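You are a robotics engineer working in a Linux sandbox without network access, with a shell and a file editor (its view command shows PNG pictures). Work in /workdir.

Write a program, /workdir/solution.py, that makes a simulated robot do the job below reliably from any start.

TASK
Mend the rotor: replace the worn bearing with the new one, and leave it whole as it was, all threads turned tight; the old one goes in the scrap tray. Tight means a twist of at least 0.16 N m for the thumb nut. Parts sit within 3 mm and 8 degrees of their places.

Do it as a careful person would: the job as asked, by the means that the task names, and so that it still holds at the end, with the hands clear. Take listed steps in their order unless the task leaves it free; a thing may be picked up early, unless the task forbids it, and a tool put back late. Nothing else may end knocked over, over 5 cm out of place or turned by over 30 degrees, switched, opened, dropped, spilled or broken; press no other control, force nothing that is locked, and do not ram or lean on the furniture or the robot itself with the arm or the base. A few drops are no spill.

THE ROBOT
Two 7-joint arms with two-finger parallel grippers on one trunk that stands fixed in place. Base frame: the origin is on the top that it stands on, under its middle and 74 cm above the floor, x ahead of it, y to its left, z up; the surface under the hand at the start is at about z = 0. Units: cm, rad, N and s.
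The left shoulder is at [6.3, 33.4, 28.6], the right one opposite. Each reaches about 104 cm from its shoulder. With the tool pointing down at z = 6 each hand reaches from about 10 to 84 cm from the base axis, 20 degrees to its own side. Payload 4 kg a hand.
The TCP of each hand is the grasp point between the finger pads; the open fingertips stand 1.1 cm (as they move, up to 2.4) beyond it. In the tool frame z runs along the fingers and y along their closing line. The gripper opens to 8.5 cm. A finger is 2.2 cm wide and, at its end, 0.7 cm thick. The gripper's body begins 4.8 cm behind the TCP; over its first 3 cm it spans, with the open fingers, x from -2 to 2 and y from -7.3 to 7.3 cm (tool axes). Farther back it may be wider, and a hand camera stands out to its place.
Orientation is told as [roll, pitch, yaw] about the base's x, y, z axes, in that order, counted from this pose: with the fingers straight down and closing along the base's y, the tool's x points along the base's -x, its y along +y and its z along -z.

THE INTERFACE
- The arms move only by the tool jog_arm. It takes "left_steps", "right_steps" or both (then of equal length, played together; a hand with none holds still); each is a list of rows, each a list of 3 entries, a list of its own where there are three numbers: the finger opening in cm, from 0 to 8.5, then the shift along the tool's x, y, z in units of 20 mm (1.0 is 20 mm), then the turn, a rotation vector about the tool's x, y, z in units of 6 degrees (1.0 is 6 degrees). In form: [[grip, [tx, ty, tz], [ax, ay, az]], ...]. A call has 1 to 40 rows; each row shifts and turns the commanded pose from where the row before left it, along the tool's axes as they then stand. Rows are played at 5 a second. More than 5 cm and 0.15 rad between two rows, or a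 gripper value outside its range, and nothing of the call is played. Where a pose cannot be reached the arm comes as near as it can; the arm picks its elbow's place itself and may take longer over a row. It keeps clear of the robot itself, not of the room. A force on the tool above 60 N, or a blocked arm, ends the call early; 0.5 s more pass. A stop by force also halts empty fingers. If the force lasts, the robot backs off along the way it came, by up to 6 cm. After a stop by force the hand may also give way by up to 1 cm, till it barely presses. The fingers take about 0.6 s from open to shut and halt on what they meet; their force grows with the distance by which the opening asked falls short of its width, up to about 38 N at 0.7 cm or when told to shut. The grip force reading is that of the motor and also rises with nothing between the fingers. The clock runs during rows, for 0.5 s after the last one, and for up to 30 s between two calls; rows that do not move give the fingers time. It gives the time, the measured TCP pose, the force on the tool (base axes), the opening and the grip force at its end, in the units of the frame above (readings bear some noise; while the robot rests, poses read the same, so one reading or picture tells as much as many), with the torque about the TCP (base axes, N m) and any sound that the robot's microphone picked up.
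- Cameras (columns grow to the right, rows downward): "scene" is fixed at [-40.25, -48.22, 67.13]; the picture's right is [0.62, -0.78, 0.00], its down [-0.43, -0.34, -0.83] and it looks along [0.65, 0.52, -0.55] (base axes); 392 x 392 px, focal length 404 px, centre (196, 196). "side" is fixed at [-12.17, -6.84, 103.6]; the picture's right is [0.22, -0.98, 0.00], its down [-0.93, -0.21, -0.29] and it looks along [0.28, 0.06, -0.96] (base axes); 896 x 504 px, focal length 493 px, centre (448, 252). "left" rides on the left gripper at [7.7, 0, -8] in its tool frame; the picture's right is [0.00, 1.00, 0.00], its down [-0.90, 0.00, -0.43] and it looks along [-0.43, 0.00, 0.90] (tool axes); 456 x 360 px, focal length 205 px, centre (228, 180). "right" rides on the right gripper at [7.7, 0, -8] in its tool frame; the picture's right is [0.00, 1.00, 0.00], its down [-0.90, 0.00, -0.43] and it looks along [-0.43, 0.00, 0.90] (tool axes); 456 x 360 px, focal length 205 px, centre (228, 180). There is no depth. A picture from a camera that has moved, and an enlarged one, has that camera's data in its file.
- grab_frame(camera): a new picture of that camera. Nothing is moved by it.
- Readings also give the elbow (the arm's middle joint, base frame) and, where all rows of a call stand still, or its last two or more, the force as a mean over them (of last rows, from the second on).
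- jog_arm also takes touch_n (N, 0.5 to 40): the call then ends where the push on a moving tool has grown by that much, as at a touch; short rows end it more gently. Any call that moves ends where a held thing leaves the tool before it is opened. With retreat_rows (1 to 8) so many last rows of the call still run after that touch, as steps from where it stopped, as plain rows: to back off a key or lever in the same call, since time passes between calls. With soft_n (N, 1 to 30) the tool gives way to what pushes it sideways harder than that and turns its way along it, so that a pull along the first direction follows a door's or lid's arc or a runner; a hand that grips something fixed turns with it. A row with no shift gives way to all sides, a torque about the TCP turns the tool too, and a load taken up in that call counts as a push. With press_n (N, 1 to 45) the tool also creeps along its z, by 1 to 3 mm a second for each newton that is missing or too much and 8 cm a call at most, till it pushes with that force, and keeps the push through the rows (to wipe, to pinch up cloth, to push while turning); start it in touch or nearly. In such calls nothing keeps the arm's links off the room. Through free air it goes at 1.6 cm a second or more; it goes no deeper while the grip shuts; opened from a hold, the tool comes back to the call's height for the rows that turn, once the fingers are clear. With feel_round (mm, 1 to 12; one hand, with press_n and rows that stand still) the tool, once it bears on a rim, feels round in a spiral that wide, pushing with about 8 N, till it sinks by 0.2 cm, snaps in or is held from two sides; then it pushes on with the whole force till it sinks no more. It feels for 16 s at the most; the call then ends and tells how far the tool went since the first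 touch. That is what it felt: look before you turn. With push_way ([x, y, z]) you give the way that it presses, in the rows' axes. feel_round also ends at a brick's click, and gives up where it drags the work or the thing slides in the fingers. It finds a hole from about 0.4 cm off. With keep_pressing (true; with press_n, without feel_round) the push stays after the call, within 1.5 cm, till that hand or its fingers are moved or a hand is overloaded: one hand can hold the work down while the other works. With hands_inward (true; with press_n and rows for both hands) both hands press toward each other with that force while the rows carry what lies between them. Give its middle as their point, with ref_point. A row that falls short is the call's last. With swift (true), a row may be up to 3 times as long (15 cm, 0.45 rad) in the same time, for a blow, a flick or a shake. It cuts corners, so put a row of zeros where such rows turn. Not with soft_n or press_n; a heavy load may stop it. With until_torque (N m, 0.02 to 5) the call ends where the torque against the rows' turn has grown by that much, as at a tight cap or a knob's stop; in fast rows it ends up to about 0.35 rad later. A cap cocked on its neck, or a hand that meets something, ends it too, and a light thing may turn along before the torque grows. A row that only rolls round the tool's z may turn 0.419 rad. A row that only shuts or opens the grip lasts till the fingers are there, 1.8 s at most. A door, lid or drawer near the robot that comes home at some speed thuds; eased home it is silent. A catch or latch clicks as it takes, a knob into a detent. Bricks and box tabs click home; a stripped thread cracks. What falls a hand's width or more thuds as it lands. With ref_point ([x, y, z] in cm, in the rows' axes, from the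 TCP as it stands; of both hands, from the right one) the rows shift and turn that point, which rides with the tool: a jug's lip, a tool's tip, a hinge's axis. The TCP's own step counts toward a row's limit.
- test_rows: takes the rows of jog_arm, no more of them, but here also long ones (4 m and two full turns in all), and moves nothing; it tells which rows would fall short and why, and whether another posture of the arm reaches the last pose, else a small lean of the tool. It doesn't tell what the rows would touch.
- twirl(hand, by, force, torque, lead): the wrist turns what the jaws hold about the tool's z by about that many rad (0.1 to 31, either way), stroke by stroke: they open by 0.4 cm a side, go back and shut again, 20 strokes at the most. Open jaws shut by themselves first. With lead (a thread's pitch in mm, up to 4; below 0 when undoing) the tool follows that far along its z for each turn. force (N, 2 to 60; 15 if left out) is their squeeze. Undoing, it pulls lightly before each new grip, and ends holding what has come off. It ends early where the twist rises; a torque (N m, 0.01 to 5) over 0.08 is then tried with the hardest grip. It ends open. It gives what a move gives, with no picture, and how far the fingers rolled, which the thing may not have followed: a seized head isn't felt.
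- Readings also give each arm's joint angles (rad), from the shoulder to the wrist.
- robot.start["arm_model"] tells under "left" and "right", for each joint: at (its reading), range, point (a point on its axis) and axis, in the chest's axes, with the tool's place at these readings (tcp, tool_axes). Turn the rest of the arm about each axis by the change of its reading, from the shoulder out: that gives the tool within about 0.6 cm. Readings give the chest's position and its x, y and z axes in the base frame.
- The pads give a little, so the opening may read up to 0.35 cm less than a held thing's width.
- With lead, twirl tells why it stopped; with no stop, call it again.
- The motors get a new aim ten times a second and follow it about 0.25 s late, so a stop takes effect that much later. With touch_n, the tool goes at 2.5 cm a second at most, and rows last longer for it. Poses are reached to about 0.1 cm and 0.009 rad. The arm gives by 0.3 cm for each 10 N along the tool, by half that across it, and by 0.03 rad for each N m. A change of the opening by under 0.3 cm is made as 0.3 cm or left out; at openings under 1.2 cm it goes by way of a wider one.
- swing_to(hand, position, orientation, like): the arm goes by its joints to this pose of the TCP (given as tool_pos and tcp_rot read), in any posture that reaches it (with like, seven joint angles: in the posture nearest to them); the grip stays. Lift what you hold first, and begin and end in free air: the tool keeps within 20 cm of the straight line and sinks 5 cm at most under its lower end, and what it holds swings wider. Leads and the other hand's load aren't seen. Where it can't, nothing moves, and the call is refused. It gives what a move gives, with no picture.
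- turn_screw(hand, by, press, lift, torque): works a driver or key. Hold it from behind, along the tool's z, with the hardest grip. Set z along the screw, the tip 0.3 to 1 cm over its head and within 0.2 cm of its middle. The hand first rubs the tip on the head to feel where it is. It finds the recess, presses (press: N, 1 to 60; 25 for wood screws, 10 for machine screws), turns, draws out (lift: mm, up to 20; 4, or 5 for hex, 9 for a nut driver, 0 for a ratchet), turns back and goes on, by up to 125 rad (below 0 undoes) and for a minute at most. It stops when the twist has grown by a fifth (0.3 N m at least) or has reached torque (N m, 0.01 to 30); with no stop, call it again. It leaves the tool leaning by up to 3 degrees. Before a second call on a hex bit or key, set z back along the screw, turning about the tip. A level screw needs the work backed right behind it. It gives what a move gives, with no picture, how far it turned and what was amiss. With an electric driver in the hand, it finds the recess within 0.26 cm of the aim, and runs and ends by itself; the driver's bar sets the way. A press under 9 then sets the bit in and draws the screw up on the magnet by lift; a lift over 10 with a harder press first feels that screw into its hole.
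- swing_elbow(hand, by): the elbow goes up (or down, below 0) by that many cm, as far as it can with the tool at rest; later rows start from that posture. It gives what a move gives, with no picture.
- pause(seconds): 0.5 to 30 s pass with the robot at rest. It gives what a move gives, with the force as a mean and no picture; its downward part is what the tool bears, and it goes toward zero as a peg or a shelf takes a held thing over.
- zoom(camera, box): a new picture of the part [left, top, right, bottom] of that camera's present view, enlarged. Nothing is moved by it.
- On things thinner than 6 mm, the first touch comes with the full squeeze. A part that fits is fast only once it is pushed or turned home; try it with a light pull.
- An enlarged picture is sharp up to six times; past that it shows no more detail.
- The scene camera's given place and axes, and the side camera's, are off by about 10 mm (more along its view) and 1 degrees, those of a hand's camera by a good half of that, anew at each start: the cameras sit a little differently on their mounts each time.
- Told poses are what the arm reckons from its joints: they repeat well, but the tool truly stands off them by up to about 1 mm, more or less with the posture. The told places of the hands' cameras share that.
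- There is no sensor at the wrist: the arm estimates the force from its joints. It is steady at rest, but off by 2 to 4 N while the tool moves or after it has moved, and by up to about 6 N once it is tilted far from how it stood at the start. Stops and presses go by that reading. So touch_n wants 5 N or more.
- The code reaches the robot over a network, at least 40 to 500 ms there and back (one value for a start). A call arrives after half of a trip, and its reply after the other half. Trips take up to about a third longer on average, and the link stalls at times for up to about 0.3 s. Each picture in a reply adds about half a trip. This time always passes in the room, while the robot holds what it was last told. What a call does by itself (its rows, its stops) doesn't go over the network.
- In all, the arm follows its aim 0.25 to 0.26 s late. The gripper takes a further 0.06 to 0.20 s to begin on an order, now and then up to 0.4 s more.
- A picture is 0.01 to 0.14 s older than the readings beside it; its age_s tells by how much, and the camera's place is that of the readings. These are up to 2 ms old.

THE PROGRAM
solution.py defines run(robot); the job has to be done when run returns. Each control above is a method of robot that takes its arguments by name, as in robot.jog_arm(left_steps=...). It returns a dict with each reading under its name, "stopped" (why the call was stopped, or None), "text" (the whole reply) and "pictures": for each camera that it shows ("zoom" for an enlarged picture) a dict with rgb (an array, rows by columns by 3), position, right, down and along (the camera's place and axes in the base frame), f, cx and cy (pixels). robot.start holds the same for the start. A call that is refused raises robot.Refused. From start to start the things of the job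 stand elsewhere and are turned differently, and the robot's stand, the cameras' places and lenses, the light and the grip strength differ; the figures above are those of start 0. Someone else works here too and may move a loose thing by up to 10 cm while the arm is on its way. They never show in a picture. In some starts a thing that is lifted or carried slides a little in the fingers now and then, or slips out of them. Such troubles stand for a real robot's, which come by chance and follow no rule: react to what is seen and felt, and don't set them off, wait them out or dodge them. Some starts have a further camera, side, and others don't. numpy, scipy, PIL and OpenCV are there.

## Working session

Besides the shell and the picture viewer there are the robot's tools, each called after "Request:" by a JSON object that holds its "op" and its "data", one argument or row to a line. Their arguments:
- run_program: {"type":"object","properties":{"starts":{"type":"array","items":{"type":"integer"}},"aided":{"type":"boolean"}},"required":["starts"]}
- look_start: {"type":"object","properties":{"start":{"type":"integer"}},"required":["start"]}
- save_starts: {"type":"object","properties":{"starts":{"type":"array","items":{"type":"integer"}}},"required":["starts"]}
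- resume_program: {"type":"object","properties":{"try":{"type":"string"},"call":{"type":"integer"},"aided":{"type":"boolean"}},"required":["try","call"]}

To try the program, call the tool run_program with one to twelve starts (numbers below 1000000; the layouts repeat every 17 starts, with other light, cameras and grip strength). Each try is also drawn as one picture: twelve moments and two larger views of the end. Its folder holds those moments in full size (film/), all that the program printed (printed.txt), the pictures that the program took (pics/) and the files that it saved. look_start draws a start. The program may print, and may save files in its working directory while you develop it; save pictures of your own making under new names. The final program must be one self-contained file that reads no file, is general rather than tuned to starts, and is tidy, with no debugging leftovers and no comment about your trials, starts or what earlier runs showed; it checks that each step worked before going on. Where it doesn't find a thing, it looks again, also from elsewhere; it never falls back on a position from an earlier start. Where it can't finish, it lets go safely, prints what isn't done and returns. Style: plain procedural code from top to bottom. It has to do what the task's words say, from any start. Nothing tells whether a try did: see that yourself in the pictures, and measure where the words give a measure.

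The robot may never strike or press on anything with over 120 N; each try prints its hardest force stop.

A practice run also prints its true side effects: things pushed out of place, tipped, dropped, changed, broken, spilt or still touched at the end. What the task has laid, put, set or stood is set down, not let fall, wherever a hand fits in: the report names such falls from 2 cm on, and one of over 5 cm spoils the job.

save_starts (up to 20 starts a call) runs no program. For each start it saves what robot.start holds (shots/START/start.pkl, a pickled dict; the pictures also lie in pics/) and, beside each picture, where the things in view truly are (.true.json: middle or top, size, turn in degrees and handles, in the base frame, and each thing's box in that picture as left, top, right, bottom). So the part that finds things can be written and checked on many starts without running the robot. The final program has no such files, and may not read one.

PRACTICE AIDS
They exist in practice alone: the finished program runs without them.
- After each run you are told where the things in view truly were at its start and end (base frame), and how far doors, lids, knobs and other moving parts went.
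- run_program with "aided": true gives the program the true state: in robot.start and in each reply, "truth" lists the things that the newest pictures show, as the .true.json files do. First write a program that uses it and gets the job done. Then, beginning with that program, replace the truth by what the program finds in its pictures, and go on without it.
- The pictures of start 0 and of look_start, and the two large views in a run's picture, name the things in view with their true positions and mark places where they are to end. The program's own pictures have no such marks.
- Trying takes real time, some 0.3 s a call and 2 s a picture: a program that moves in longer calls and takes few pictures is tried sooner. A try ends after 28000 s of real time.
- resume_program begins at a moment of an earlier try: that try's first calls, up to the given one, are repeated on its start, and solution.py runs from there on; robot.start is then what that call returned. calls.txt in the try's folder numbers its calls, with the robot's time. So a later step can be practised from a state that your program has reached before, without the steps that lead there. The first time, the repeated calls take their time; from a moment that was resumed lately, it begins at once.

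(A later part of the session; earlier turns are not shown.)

```bash
cd /workdir; cat -n src/d_job.py | sed -n 1,380p
```

```text
     1	# ---------------------------------------------------------------- finding things and planning
     2	
     3	def best_spots(job, views, name):
     4	    spots = [(doubt + (0 if job.spindle is None else np.linalg.norm(place - job.spindle) / 60), place)
     5	             for view in views for doubt, place in colour_spots(job, view, name)]
     6	    return [place for doubt, place in sorted(spots, key=lambda spot: spot[0]) if doubt < 1.9]
     7	
     8	
     9	def search_views(job, middle):
    10	    """Pictures from the fixed cameras, then from the hand at one point after another round the middle."""
    11	    for camera in job.fixed_cameras:
    12	        yield grab(job, camera)
    13	    for aside in [np.zeros(3)] + [20 * heading(yaw) for yaw in (0, 60, 120, -60, -120)]:
    14	        view = look_down(job, middle + aside, 34)
    15	        if view:
    16	            yield view
    17	
    18	
    19	def find_rotor(job, views):
    20	    spots = best_spots(job, views, NUT)
    21	    if not spots:
    22	        shift(job, max(38 - job.pos[2], 0) * UP)
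    23	        spots = next(filter(None, (best_spots(job, [view], NUT) for view in search_views(job, 20 * heading(0)))), None)
    24	    if not spots:
    25	        raise Stuck("the rotor's nut is nowhere to be seen")
    26	    job.spindle = at_height(spots[0], 0)
    27	
    28	
    29	def hand_cost(job, hand):
    30	    """How badly a hand gets at the spindle and at the things on the table."""
    31	    trial = supposing(job, hand=hand)
    32	    sites = [(2, name, job.spindle + PARTS[name].top * UP) for name in (NUT, WASH, WORN)]
    33	    sites += [(1, NEW, guesses[0]) for guesses in job.first_guesses.values() if guesses]
    34	    total = np.linalg.norm(job.spindle - job.bases[hand]) / 100
    35	    for weight, name, face in sites:
    36	        costs = np.min([hold.dislike + site_costs(trial, hold, face, ALL_YAWS, [ROTOR]) for hold in HOLDS[name]], 0)
    37	        total += weight * (min(costs.min(), 20) + np.minimum(costs, 10).mean())
    38	    return total
    39	
    40	
    41	def fit_camera(job, sightings):
    42	    """Fit the spindle's place and the way the hand's camera sits to the pixels at which the nut was seen."""
    43	    def misses(x):
    44	        job.mount_fault[job.hand] = x[:6]
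    45	        nut = np.append(x[6:], SPINDLE_TOP)
    46	        seen = [(project(job, view, nut) - pixel) / view.f * np.linalg.norm(nut - view.origin) / 0.04
    47	                for view, pixel in sightings]
    48	        return np.concatenate(seen + [x[:3] / 0.6, x[3:6] / 0.01])
    49	
    50	    fit = np.r_[np.zeros(6), job.spindle[:2]]
    51	    for loss in ("soft_l1", "cauchy"):  # the second round disregards false sightings
    52	        fit = optimize.least_squares(misses, fit, loss=loss, f_scale=2).x
    53	    job.mount_fault[job.hand], job.spindle = fit[:6], np.append(fit[6:], 0)
    54	
    55	
    56	def sight_nut(job, sightings, search):
    57	    face = at_height(job.spindle, SPINDLE_TOP)
    58	    view = close_up(job, face, search + 2)
    59	    face = find_face(job, view, NUT, face, search)
    60	    if face is not None:
    61	        sightings.append((view, project(job, view, face)))
    62	        fit_camera(job, sightings)
    63	
    64	
    65	def survey(job):
    66	    """Look at the rotor from all round, first from high up, then from close by."""
    67	    facing = azimuth(job.spindle - job.bases[job.hand])
    68	    side = np.sign(reading(job, "joint angles")[6] * job.senses[job.hand]) or 1
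    69	    sectors = [facing + side * middle + np.array([0, -15, 15]) for middle in (120, 0, -120)]
    70	    sightings = []
    71	    job.opening = 6.0
    72	    shift(job, max(36 - job.pos[2], 0) * UP)
    73	    for yaws in sectors:
    74	        view = look_down(job, job.spindle, 36, yaws, back=0)
    75	        if view is None:
    76	            continue
    77	        job.overviews.append(view)
    78	        spots = best_spots(job, [view], NUT)
    79	        if spots and not sightings:
    80	            job.spindle = at_height(spots[0], 0)
    81	        sight_nut(job, sightings, 1.5)
    82	    if not sightings:
    83	        raise Stuck("the nut isn't where it seemed to be")
    84	    update_map(job)
    85	    for yaws, along in zip(sectors[::-1], (4, -4, 0)):
    86	        for hold in HOLDS[NUT]:
    87	            face = at_height(job.spindle, SPINDLE_TOP)
    88	            yaw = approach(job, hold, face + 3 * UP, np.r_[yaws, yaws[0] - 30, yaws[0] + 30], [ROTOR], 0)
    89	            if yaw is not None:
    90	                sight_nut(job, sightings, 1.0)
    91	                if approach(job, hold, face + 0.4 * UP - along * heading(yaw), yaw, [ROTOR], 0) is not None:
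    92	                    sight_nut(job, sightings, 1.0)
    93	                break
    94	    if len(sightings) < 4:
    95	        raise Stuck("the nut can't be seen from enough sides")
    96	    for name in STACK + [WORN]:
    97	        face = at_height(job.spindle, PARTS[name].top)
    98	        yaw = arm_yaw(job, job.overviews, name, face) if PARTS[name].reach else 0
    99	        job.places[name], job.seats[name] = SimpleNamespace(face=face, yaw=yaw), SimpleNamespace(face=face, yaw=yaw)
   100	    job.seats[NEW] = job.seats[WORN]
   101	
   102	
   103	def recognise(job, view, name, guess, search, yaw):
   104	    """The place of a thing that lies within so many cm of the guess in a picture of the hand's camera, or None."""
   105	    if name == TRAY:
   106	        return find_tray(job, view, guess)
   107	    face = find_face(job, view, name, at_height(guess, PARTS[name].height), search)
   108	    if face is None:
   109	        return None
   110	    return SimpleNamespace(face=face, yaw=arm_yaw(job, [view], name, face, yaw) if PARTS[name].reach else 0)
   111	
   112	
   113	def locate(job, name, guesses, yaw=0):
   114	    """Find a thing on the table: over each guess first, then wherever any camera shows it.
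   115	
   116	    The ends of a spray arm look alike; it is taken to point about as it last did. A part that was lost over the
   117	    spindle and shows nowhere has slid down it.
   118	    """
   119	    def over(guess):
   120	        for back, turns in ((3, ALL_YAWS), (7, ALL_YAWS[3:-2])):
   121	            view = look_down(job, guess, back=back, yaws=yaw_and_tilt(job.axes)[0] + turns)
   122	            place = view and recognise(job, view, name, guess, 13, yaw)
   123	            if view and not job.held:
   124	                job.overviews.append(view)
   125	            if place:
   126	                if name != TRAY and np.linalg.norm((place.face - job.spindle)[:2]) < 2.5:
   127	                    place.face = job.seats[name].face
   128	                job.places[name] = place
   129	                return True
   130	        return False
   131	
   132	    job.places.pop(name, None)
   133	    if any(over(guess) for guess in guesses[:2]):
   134	        return
   135	    for view in search_views(job, guesses[0] if guesses else job.spindle):
   136	        if name == TRAY or PARTS[name].colour:
   137	            hints = best_spots(job, [view], name)
   138	        else:
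   139	            place = view.camera == job.hand and recognise(job, view, name, job.pos, 22, yaw)
   140	            hints = [place.face] if place else []
   141	        if any(over(hint) for hint in hints[:1]):
   142	            return
   143	    if name == TRAY or not guesses or np.linalg.norm((guesses[0] - job.spindle)[:2]) > 3:
   144	        raise OutOfReach(f"the {name} is nowhere to be seen")
   145	    job.places[name] = SimpleNamespace(face=job.seats[name].face, yaw=yaw)
   146	
   147	
   148	def yaws_for(hold, place):
   149	    return np.array([place.yaw + hold.skew]) if PARTS[hold.name].reach else ALL_YAWS
   150	
   151	
   152	def tray_place(job):
   153	    return SimpleNamespace(face=at_height(job.places[TRAY].face, TRAY_FLOOR + PARTS[WORN].height), yaw=0)
   154	
   155	
   156	def hold_cost(job, hold, place, skip):
   157	    return hold.dislike + site_costs(job, hold, place.face, yaws_for(hold, place), skip).min()
   158	
   159	
   160	def choose_hold(job, name, place, skip):
   161	    """The best way to hold a part at that place, with a strong liking for the way that is in use."""
   162	    liked = job.held or job.holds.get(name)
   163	    holds = sorted(HOLDS[name], key=lambda hold: hold_cost(job, hold, place, skip) - DETOUR * (hold is liked))
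   164	    for attempt, hold in enumerate(holds[:1] + holds):
   165	        if attempt == 1:
   166	            look_down(job, place.face, 28)
   167	        if approach(job, hold, place.face, yaws_for(hold, place), skip) is not None:
   168	            return hold
   169	    raise OutOfReach(f"the hand can't get at the {name}")
   170	
   171	
   172	def choose_strokes(job):
   173	    """The way to hold the nut and the range of yaws through which the hand can turn it."""
   174	    face, best = job.seats[NUT].face, (0, None)
   175	    for hold in HOLDS[NUT]:
   176	        yaws = azimuth(job.spindle - job.bases[job.hand]) + np.arange(-180, 181, 10)
   177	        costs = site_costs(job, hold, face, yaws, [ROTOR])
   178	        runs, count = ndimage.label(costs < 6)
   179	        if not count:
   180	            continue
   181	        run = yaws[runs == np.bincount(runs[runs > 0]).argmax()]
   182	        run = run[max(len(run) - 23, 0) // 2:][:23]
   183	        middle = approach(job, hold, face, run[len(run) // 4:len(run) - len(run) // 4:2], [ROTOR])
   184	        if middle is None:
   185	            continue
   186	        pos, axes = hold_pose(hold, face, middle)
   187	        route = find_route(job, at_height(pos, TRAVEL_HEIGHT), axes)[::-4][::-1] + [(pos, axes)]
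   188	        ends = []
   189	        for end in (run[0], run[-1]):
   190	            while abs(end - middle) > 5 and not in_reach(
   191	                    job, route + [hold_pose(hold, face, yaw) for yaw in np.linspace(middle, end, 12)]):
   192	                end -= 10 * np.sign(end - middle)
   193	            ends.append(end)
   194	        merit = ends[1] - ends[0] - 15 * hold.dislike
   195	        if merit > best[0]:
   196	            best = merit, (hold, ends)
   197	        if merit >= 150:
   198	            break
   199	    if not best[1]:
   200	        raise Stuck("the hand has no room to turn the nut")
   201	    job.holds[NUT], job.stroke = best[1]
   202	
   203	
   204	def feel_table(job, point):
   205	    """Touch down with the shut fingers; tells whether the table reaches the point, or None if the hand doesn't."""
   206	    place = SimpleNamespace(face=at_height(point, PARTS[RING].height))
   207	    job.opening = 0
   208	    for hold in HOLDS[RING][:2]:
   209	        if hold_cost(job, hold, place, STACK) < 8 and approach(job, hold, place.face, ALL_YAWS, STACK, 2.0) is not None:
   210	            found = lower(job, hold_pose(hold, place.face, 0)[0][2] + 0.03) > -0.35
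   211	            rise(job)
   212	            return found
   213	    return None
   214	
   215	
   216	def rate_spots(job, name, holds):
   217	    """Places and yaws for a part on bare table, and how bad each is for the room around it and for these holds."""
   218	    part, spheres, later = PARTS[name], part_spheres(name, 0), supposing(job, reserved=job.spots)
   219	    faces = level_grid(at_height(job.spindle, part.height), 40, 2).reshape(-1, 3)
   220	    faces = faces[map_value(job, job.bare_room, faces) > part.radius + 1]
   221	    yaws = ALL_YAWS if part.reach else np.zeros(1)
   222	    faces, yaws = np.repeat(faces, len(yaws), 0), np.tile(yaws, len(faces))
   223	    outline = faces[:, None] + heading(yaws)[:, None] * spheres[:, :1]
   224	    room = np.minimum(gaps(later, outline, [name], from_above=True), map_value(job, job.bare_room, outline) + 1.5)
   225	    room = (np.minimum(room, np.linalg.norm(outline - job.spindle, axis=-1) - 7) - spheres[:, 3]).min(1)
   226	    faces, yaws, room = faces[room > 2.2], yaws[room > 2.2], room[room > 2.2]
   227	    leeway = gaps(supposing(job, places=job.seats), faces, [], from_above=True)
   228	    costs = np.maximum(5 - room, 0) ** 2 / 3 + np.maximum(13 - leeway, 0) / 2
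   229	    costs += np.linalg.norm(faces - job.spindle, axis=1) / 12 + abs(wrapped(yaws - job.seats[name].yaw)) / 75
   230	    costs += sum(np.maximum(20 - np.linalg.norm(faces - base, axis=1), 0) / 2 for base in job.bases.values())
   231	    swept = np.linspace(job.bases[job.hand], np.linspace(job.spindle, faces, 8), 8) + 48 * UP
   232	    costs += np.maximum(8 - mast_gaps(swept).min((0, 1)), 0)
   233	    for hold in holds:
   234	        skews = [hold.skew] if part.reach else ALL_YAWS[::3]
   235	        costs += np.min([site_costs(later, hold, faces, yaws + skew, [name], loaded=True) for skew in skews], 0)
   236	    return faces, yaws, costs
   237	
   238	
   239	def can_bring(job, hold, spot):
   240	    return approach(supposing(job, held=hold), hold, spot.face, yaws_for(hold, spot), [hold.name]) is not None
   241	
   242	
   243	def choose_spot(job, *holds):
   244	    """Set aside a piece of table where a part can be held in these ways; tells whether there is one.
   245	
   246	    Where the table's edge isn't known, an empty hand feels for it.
   247	    """
   248	    name = holds[0].name
   249	    faces, yaws, costs = rate_spots(job, name, holds)
   250	    for _ in range(30):
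   251	        outside, outward = beyond(job.table, faces)
   252	        outside += PARTS[name].radius + 0.5
   253	        totals = costs + np.where(outside > 0, UNFIT if job.held else 1 + outside / 6, 0)
   254	        for edge, direction in job.edges:
   255	            totals += UNFIT * (outside > 0) * ((faces - edge) @ direction > 0.3 * np.linalg.norm(faces - edge, axis=1))
   256	        if not len(totals) or totals.min() >= UNFIT:
   257	            break
   258	        best = totals.argmin()
   259	        spot, direction = SimpleNamespace(face=faces[best], yaw=yaws[best]), np.append(outward[best], 0)
   260	        point = spot.face + direction * (PARTS[name].radius + 4.5)
   261	        if not job.held:
   262	            approach(job, holds[0], job.seats[name].face, yaws_for(holds[0], job.seats[name]), [ROTOR], 99)
   263	        reachable = all(can_bring(job, hold, spot) for hold in holds)
   264	        if reachable and outside[best] <= 0:
   265	            job.spots[name] = spot
   266	            return True
   267	        found = feel_table(job, point) if reachable else None
   268	        near = np.linalg.norm(faces - spot.face, axis=1) < 5
   269	        if not reachable:
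   270	            costs[near & (abs(wrapped(yaws - spot.yaw)) < 40)] = UNFIT
   271	        elif found is None:
   272	            costs[near & (outside > 0)] = UNFIT
   273	        elif found:
   274	            job.table += list(point - 2 * direction + heading(ALL_YAWS[::6]))
   275	        else:
   276	            job.edges.append((spot.face - 2 * direction, direction))
   277	    return False
   278	
   279	
   280	def plan(job):
   281	    for name in (NEW, TRAY):
   282	        locate(job, name, best_spots(job, job.overviews, name) or job.first_guesses[name])
   283	    update_map(job)
   284	    feet = [(np.zeros(3), 5), (job.spindle, 4), (job.places[NEW].face, 2), (job.places[TRAY].face, 3.5)]
   285	    for middle, radius in feet + [(base, 4.5) for base in job.bases.values()]:
   286	        job.table += list(middle + radius * heading(ALL_YAWS[::3]))
   287	    for name in (WASH, RINSE, RING, SPACER, WORN, NEW):
   288	        job.holds[name] = choose_hold(job, name, job.seats[name], [ROTOR])
   289	    for name in (WASH, RINSE):
   290	        hold, seat = job.holds[name], job.seats[name]
   291	        yaws = seat.yaw + np.array([0, -3, 3])  # an arm that touches the robot goes back on a little clear of it
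   292	        seat.yaw = yaws[(site_costs(job, hold, seat.face, yaws + hold.skew, [ROTOR], loaded=True) >= UNFIT).argmin()]
   293	    choose_strokes(job)
   294	    for name in (WASH, RINSE, NUT, RING, SPACER):
   295	        if not choose_spot(job, job.holds[name]):
   296	            raise Stuck(f"there is no room to lay down the {name}")
   297	
   298	
   299	# ---------------------------------------------------------------- handling the parts
   300	
   301	def grip(job, hold):
   302	    """Shut the fingers; tells whether they have the part between them."""
   303	    set_fingers(job, 0)
   304	    if abs(reading(job, "width") - hold.width) < 0.4:
   305	        job.held = hold
   306	    else:
   307	        set_fingers(job, hold.width + FINGER_GAP)
   308	    return bool(job.held)
   309	
   310	
   311	def let_go(job):
   312	    """Open the fingers where the part rests, and note its place."""
   313	    hold, job.held = job.held, None
   314	    place = SimpleNamespace(face=job.pos + job.axes @ hold.offset, yaw=yaw_and_tilt(job.axes)[0] - hold.skew)
   315	    if not on_spindle(job, place):
   316	        place.face[2] = PARTS[hold.name].height
   317	    elif hold.name != NUT:
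   318	        place.face = job.seats[hold.name].face
   319	    job.places[hold.name] = place
   320	    set_fingers(job, hold.width + FINGER_GAP)
   321	
   322	
   323	def draw_off(job):
   324	    """Draw the held part up off the spindle; tells whether it is clear.
   325	
   326	    An arm that is held beside its hub may sag in the fingers until it jams. Then the hand leans to level it.
   327	    """
   328	    hold = job.held
   329	    for _ in range(3):
   330	        if rise(job, touch_n=12):
   331	            return True
   332	        yaw, tilt = yaw_and_tilt(job.axes)
   333	        axes = attitude(yaw, tilt - 4 * np.sign(hold.along))
   334	        move(job, [(job.pos + (job.axes - axes) @ hold.offset, axes)], turn=0.03)
   335	    return rise(job, touch_n=20)
   336	
   337	
   338	def reach_for(job, hold, yaw):
   339	    """From just over a part, have a close look, go down and shut the fingers; tells whether they have it."""
   340	    name, part, place = hold.name, PARTS[hold.name], job.places[hold.name]
   341	    face = job.seats[name].face
   342	    if not on_spindle(job, place):
   343	        face = find_face(job, close_up(job, place.face, part.radius + 1.5), name, place.face, 1.5)
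   344	        if face is None:
   345	            return False
   346	        face[2] = max(face[2], part.height)
   347	    if part.reach:
   348	        yaw = arm_yaw(job, [grab(job)], name, face, place.yaw, 12) + hold.skew
   349	    pos, axes = hold_pose(hold, face, yaw)
   350	    move(job, [(pos + 2.6 * UP, axes)])
   351	    move(job, [(pos, axes)], step=0.5, touch_n=9)
   352	    return job.pos[2] < pos[2] + 0.4 and grip(job, hold)
   353	
   354	
   355	def pick(job, name):
   356	    """Grip a part and lift it clear. If it isn't there it is looked for, and a hold that fails is liked less."""
   357	    place = job.places[name]
   358	    mounted = on_spindle(job, place)
   359	    skip = [ROTOR if mounted else name]
   360	    hold = choose_hold(job, name, place, skip)
   361	    job.opening = hold.width + FINGER_GAP
   362	    yaw = approach(job, hold, place.face, yaws_for(hold, place), skip, 3.2)
   363	    if yaw is not None:
   364	        if not reach_for(job, hold, yaw):
   365	            return locate(job, name, [place.face], place.yaw)
   366	        height = job.pos[2]
   367	        if draw_off(job) if mounted else rise(job):
   368	            return
   369	        lower(job, height)
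   370	        let_go(job)
   371	    hold.dislike += DETOUR / 2 + 1
   372	
   373	
   374	def take(job, name):
   375	    """Get a part into the hand from the spindle or the table."""
   376	    if name not in job.places:
   377	        locate(job, name, [])
   378	    for _ in range(6):
   379	        if name != NUT or not on_spindle(job, job.places[NUT]):
   380	            pick(job, name)
```

```bash
cd /workdir; cat -n src/d_job.py | sed -n 380,700p
```

```text
   380	            pick(job, name)
   381	        elif not undo_nut(job):
   382	            locate(job, NUT, [job.spindle])
   383	        if job.held:
   384	            del job.places[name]
   385	            return
   386	    raise OutOfReach(f"the {name} can't be gripped")
   387	
   388	
   389	def set_down(job, place, skip):
   390	    """Set the held part down at a place; tells whether it came to rest there."""
   391	    hold = job.held
   392	    yaw = approach(job, hold, place.face, yaws_for(hold, place), skip, 3.3)
   393	    if yaw is None or not -0.5 < lower(job, hold_pose(hold, place.face, yaw)[0][2]) < PARTS[hold.name].bite:
   394	        return False
   395	    let_go(job)
   396	    rise(job)
   397	    return True
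   398	
   399	
   400	def lay_aside(job):
   401	    """Lay the held part on the table, if possible where it can be taken in the way that is needed next."""
   402	    name = job.held.name
   403	    regrip = job.held is not job.holds[name]
   404	    if regrip:
   405	        job.spots.pop(name, None)
   406	    for _ in range(4):
   407	        found = name in job.spots or regrip and choose_spot(job, job.held, job.holds[name])
   408	        if not (found or choose_spot(job, job.held)):
   409	            break
   410	        if set_down(job, job.spots[name], [name]):
   411	            return True
   412	        taken = job.spots.pop(name).face
   413	        grid = level_grid(job.spindle, MAP_HALF, MAP_STEP)
   414	        job.bare_room = np.minimum(job.bare_room, np.maximum(np.linalg.norm(grid - taken, axis=-1) - 6, 0))
   415	    raise Stuck(f"the {name} can't be laid down")
   416	
   417	
   418	def scrap(job):
   419	    """Lay the held bearing in the tray; tells whether it is seen to lie there."""
   420	    locate(job, TRAY, [job.places[TRAY].face])
   421	    job.holds[WORN] = choose_hold(job, WORN, tray_place(job), [])
   422	    if job.held is not job.holds[WORN] or not set_down(job, tray_place(job), []):
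   423	        return False
   424	    laid = job.places[WORN].face
   425	    locate(job, TRAY, [laid])
   426	    tray = job.places[TRAY]
   427	    face = find_face(job, job.overviews[-1], WORN, tray_place(job).face, 5)
   428	    if face is not None and (abs((face - tray.face) @ heading(tray.yaw + np.array([0, 90])).T) < TRAY_HALF - 1.5).all():
   429	        return True
   430	    locate(job, WORN, [laid])
   431	    return False
   432	
   433	
   434	def centre_over_spindle(job, yaws):
   435	    """Bring the held part over the spindle by sight; tells whether it still sits in the fingers as it should."""
   436	    hold = job.held
   437	    if hold is not job.holds[hold.name] or approach(job, hold, job.seats[hold.name].face, yaws, [ROTOR], 99) is None:
   438	        return False
   439	    expected = job.pos + job.axes @ hold.offset
   440	    face = find_face(job, close_up(job, expected, PARTS[hold.name].radius + 1), hold.name, expected, 1.0)
   441	    if face is None or np.linalg.norm(face - expected) > 0.3:
   442	        return False
   443	    goal = at_height(job.spindle, SPINDLE_TOP + PARTS[hold.name].height + 0.8)
   444	    return shift(job, goal - (face + expected) / 2, step=2.0)
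   445	
   446	
   447	def slide_on(job, face, slack):
   448	    """Slide the held part down the spindle, feeling round if it is held up; tells whether its top got to face."""
   449	    height = hold_pose(job.held, face, 0)[0][2]
   450	    short = lower(job, height)
   451	    if short > slack:
   452	        shift(job, 0, press_n=8, feel_round=3, push_way=(-UP @ job.axes).tolist())
   453	        read_pose(job)
   454	        short = lower(job, height)
   455	    return -0.5 < short < slack
   456	
   457	
   458	def mount(job):
   459	    """Put the held part on its seat; tells whether it sits right. A hold that keeps failing is given up."""
   460	    hold, name, seat = job.held, job.held.name, job.seats[job.held.name]
   461	    job.holds[name] = choose_hold(job, name, seat, [ROTOR])
   462	    if not (centre_over_spindle(job, yaws_for(hold, seat)) and slide_on(job, seat.face, 0.6)):
   463	        hold.dislike += DETOUR / 2 + 1
   464	        job.holds[name] = choose_hold(job, name, seat, [ROTOR])
   465	        return False
   466	    let_go(job)
   467	    if not rise(job):
   468	        return False
   469	    if PARTS[name].reach:
   470	        job.places[name].yaw = arm_yaw(job, [grab(job)], name, seat.face, seat.yaw, 20)
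   471	        return abs(job.places[name].yaw - seat.yaw) < 3.2
   472	    return True
   473	
   474	
   475	def find_again(job):
   476	    """Look for the part that has slipped from the fingers, unless it must have slid back down the spindle."""
   477	    name, yaw = job.held.name, yaw_and_tilt(job.axes)[0] - job.held.skew
   478	    print(f"The {name} has slipped from the fingers.")
   479	    last = SimpleNamespace(face=job.pos + job.axes @ job.held.offset, yaw=yaw)
   480	    job.held = None
   481	    set_fingers(job, 6.0)
   482	    if on_spindle(job, last) and last.face[2] < SPINDLE_TOP + PARTS[name].height + 1:
   483	        job.places[name] = SimpleNamespace(face=job.seats[name].face, yaw=yaw)
   484	    else:
   485	        locate(job, name, [last.face], yaw)
   486	
   487	
   488	def carry(job, name, deliver):
   489	    """Take a part and deliver it. After a slip it is looked for, after a miss laid down, and then taken anew."""
   490	    for _ in range(8):
   491	        try:
   492	            take(job, name)
   493	            if deliver(job):
   494	                return
   495	            if job.held:
   496	                lay_aside(job)
   497	        except Slipped:
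   498	            find_again(job)
   499	    raise Stuck(f"the {name} didn't get to its place")
   500	
   501	
   502	def fitted(job):
   503	    """The parts that are on the spindle above the bearing, from the top down."""
   504	    return [name for name in STACK if name in job.places and on_spindle(job, job.places[name])]
   505	
   506	
   507	def carry_anyhow(job, name, deliver):
   508	    """Carry a part. If it has got under the spray arms, take them off for as long as it takes to fetch it."""
   509	    try:
   510	        if deliver is not lay_aside or name in fitted(job):
   511	            carry(job, name, deliver)
   512	    except OutOfReach:
   513	        others = fitted(job)
   514	        if job.held or name in others or not others:
   515	            raise
   516	        for other in others + [name]:
   517	            carry(job, other, lay_aside)
   518	        if deliver is not lay_aside:
   519	            for other in others[::-1]:
   520	                carry(job, other, mount)
   521	            carry(job, name, deliver)
   522	
   523	
   524	# ---------------------------------------------------------------- the nut
   525	
   526	def turn_hand(job, face, start, end, **guards):
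   527	    """Turn the hand about the spindle between two yaws; a held nut follows its thread. Tells the yaw reached."""
   528	    hold = job.holds[NUT]
   529	    lead = PITCH / 360 if job.held else 0
   530	    yaws = np.linspace(start, end, int(abs(end - start) / (8 if hold.tilt else 14)) + 2)
   531	    poses = [hold_pose(hold, face + UP * lead * (yaw - start), yaw) for yaw in yaws]
   532	    if not move(job, poses, turn=0.145 if hold.tilt else 0.4, **guards):
   533	        end = (start + end) / 2 + wrapped(yaw_and_tilt(job.axes)[0] - (start + end) / 2)
   534	    face += UP * lead * (end - start)
   535	    return end
   536	
   537	
   538	def nut_is_free(job):
   539	    """Pull lightly at the held nut."""
   540	    pos, before = job.pos, reading(job, "contact_force")[2]
   541	    shift(job, 0.35 * UP, still=2)
   542	    free = reading(job, "contact_force")[2] > min(before, 0) - 5
   543	    free = free and shift(job, 0.8 * UP, step=0.3, touch_n=10)
   544	    if not free:
   545	        move(job, [(pos, job.axes)])
   546	    return free
   547	
   548	
   549	def undo_nut(job):
   550	    """Turn the nut off stroke by stroke and keep hold of it; tells whether the fingers found it."""
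   551	    hold, (first, last) = job.holds[NUT], job.stroke
   552	    face = job.seats[NUT].face + UP * PITCH * job.nut_turns
   553	    job.opening = hold.width + FINGER_GAP
   554	    if approach(job, hold, face, (first + last) / 2, [ROTOR], 2.0) is None:
   555	        raise Stuck("the hand can't get at the nut")
   556	    turn_hand(job, face + 2 * UP, (first + last) / 2, first)
   557	    move(job, [hold_pose(hold, face, first)], step=0.5, touch_n=9)
   558	    while job.nut_turns < 10:
   559	        if not grip(job, hold):
   560	            return False
   561	        yaw = turn_hand(job, face, first, last)
   562	        job.nut_turns += (yaw - first) / 360
   563	        if nut_is_free(job):
   564	            return True
   565	        let_go(job)
   566	        turn_hand(job, face, yaw, first)
   567	    raise Stuck("the nut doesn't come off")
   568	
   569	
   570	def start_nut(job):
   571	    """Set the held nut on the spindle and turn it until the thread has caught; tells whether it has."""
   572	    hold, (first, last) = job.held, job.stroke
   573	    if not centre_over_spindle(job, last):
   574	        return False
   575	    for _ in range(1 + int(720 / (last - first))):
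   576	        if not slide_on(job, job.seats[NUT].face + UP * PITCH * job.nut_turns, 0.35):
   577	            return False
   578	        shift(job, -0.2 * UP)
   579	        yaw = turn_hand(job, job.pos + job.axes @ hold.offset, last, first, until_torque=0.5)
   580	        shift(job, 0.2 * UP)
   581	        if not nut_is_free(job):
   582	            let_go(job)
   583	            return True
   584	        turn_hand(job, job.pos + job.axes @ hold.offset, yaw, last)
   585	    return False
   586	
   587	
   588	def tighten_nut(job):
   589	    """Run the nut down, then nip it up until it is felt to bear a firm twist.
   590	
   591	    The torque reading shifts whenever the arm moves, so it takes several nips to be sure.
   592	    """
   593	    hold, (first, last) = job.holds[NUT], job.stroke
   594	    face = at_height(job.spindle, job.places[NUT].face[2])
   595	    yaw = (first + last) / 2 + wrapped(yaw_and_tilt(job.axes)[0] - (first + last) / 2)
   596	    turns, nips, firmness = 0, 0, 0
   597	    while turns < job.nut_turns + 2:
   598	        if yaw < first + 8:
   599	            yaw = turn_hand(job, face, yaw, last)
   600	        if not grip(job, hold):
   601	            raise Stuck("the nut can't be gripped")
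   602	        goal = yaw - 8 if nips else first
   603	        guards = {} if nips else {"until_torque": float(np.clip(reading(job, "grasp_force") / 100, 0.22, 0.35))}
   604	        reached = turn_hand(job, face, yaw, goal, still=2, **guards)
   605	        face[2] = max(face[2], SPINDLE_TOP)
   606	        turns, yaw, twist = turns + (yaw - reached) / 360, reached, reading(job, "moment")[2]
   607	        let_go(job)
   608	        twist -= reading(job, "moment")[2]
   609	        firmness = max(firmness + twist - 0.12, 0)
   610	        if firmness > 0.8:
   611	            return
   612	        nips = 4 if twist > 0.18 or reached != goal else max(nips - 1, 0)
   613	    raise Stuck("the nut isn't felt to be tight")
   614	
   615	
   616	def check_rotor(job):
   617	    """Look whether the nut is down where it was and both arms point as they did."""
   618	    face = job.seats[NUT].face
   619	    view = look_down(job, job.spindle, 24, back=-4)
   620	    if view:
   621	        seen = find_face(job, close_up(job, face, 3), NUT, face, 1.0)
   622	        if seen is None or np.linalg.norm(seen - face) > 0.2:
   623	            raise Stuck("the nut isn't seen down on its seat")
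   624	        for name in (RINSE, WASH):
   625	            seat = job.seats[name]
   626	            if abs(arm_yaw(job, [view], name, seat.face, seat.yaw, 20) - seat.yaw) > 7:
   627	                raise Stuck(f"the {name} doesn't point as it did")
   628	
   629	
   630	# ---------------------------------------------------------------- the job
   631	
   632	def new_job(robot):
   633	    start = robot.start
   634	    job = SimpleNamespace(robot=robot, reply=start, hand="right", held=None, bumps=0, bases={}, senses={}, parked={},
   635	                          lenses={}, white={}, mount_fault={}, overviews=[], big_room=None, bare_room=None, table=[],
   636	                          indoors=[], edges=[], spindle=None, places={}, seats={}, spots={}, reserved={}, holds={},
   637	                          stroke=None, nut_turns=0.0)
   638	    job.fixed_cameras = [camera for camera in ("scene", "side") if camera in start["pictures"]]
   639	    for hand in ("left", "right"):
   640	        use_hand(job, hand)
   641	        model, lens = start["arm_model"][hand], make_view(job, start["pictures"][hand], hand)
   642	        job.bases[hand] = at_height(np.add(model["point"][0], start["chest position"]), 0)
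   643	        job.senses[hand] = np.sign(model["axis"][0][2])
   644	        lens.origin, lens.axes = job.axes.T @ (lens.origin - job.pos), job.axes.T @ lens.axes
   645	        job.lenses[hand] = lens
   646	        for point in (job.bases[hand], reading(job, "elbow"), job.pos):
   647	            job.indoors += list(point + 5 * heading(ALL_YAWS[::3]))
   648	    job.indoors += [MAST_HEAD] + [np.array(start["pictures"][camera]["position"]) for camera in job.fixed_cameras]
   649	    return job
   650	
   651	
   652	def get_ready(job):
   653	    views = [make_view(job, picture, camera) for camera, picture in job.robot.start["pictures"].items()]
   654	    find_rotor(job, views)
   655	    job.first_guesses = {name: best_spots(job, views, name) for name in (NEW, TRAY)}
   656	    for hand in sorted(job.bases, key=lambda hand: hand_cost(job, hand)):
   657	        change_hands(job, hand)
   658	        try:
   659	            survey(job)
   660	            return plan(job)
   661	        except Stuck as trouble:
   662	            print(f"With the {hand} hand {trouble}.")
   663	            job.spots.clear()
   664	            job.holds.clear()
   665	    raise Stuck("neither hand can do the job")
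   666	
   667	
   668	def give_up(job):
   669	    """Lay down what is in the hand, if there is room for it, and draw the hand back."""
   670	    job.bumps = min(job.bumps, 3)
   671	    try:
   672	        if job.held:
   673	            lay_aside(job)
   674	    except Slipped:
   675	        job.held = None
   676	    except Stuck:
   677	        print(f"The {job.held.name} stays in the hand.")
   678	    with suppress(Stuck, Slipped):
   679	        rise(job)
   680	
   681	
   682	def run(robot):
   683	    job = new_job(robot)
   684	    steps = [("find the things and plan", get_ready)]
   685	    steps += [(f"take off the {name}", carry_anyhow, name, lay_aside) for name in STACK]
   686	    steps += [(f"put the {WORN} in the {TRAY}", carry, WORN, scrap)]
   687	    steps += [(f"fit the {name}", carry_anyhow, name, mount) for name in [NEW] + STACK[:0:-1]]
   688	    steps += [("start the thumb nut", carry_anyhow, NUT, start_nut), ("tighten the thumb nut", tighten_nut),
   689	              ("check the rotor", check_rotor)]
   690	    for index, (_, action, *details) in enumerate(steps):
   691	        try:
   692	            action(job, *details)
   693	        except (Stuck, Slipped, robot.Refused) as trouble:
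   694	            print(f"Stopped: {str(trouble) or 'a part has slipped'}.")
   695	            print("Not done:", "; ".join(step[0] for step in steps[index:]) + ".")
   696	            give_up(job)
   697	            return
   698	    print("The rotor is mended and the worn bearing lies in the scrap tray.")
```

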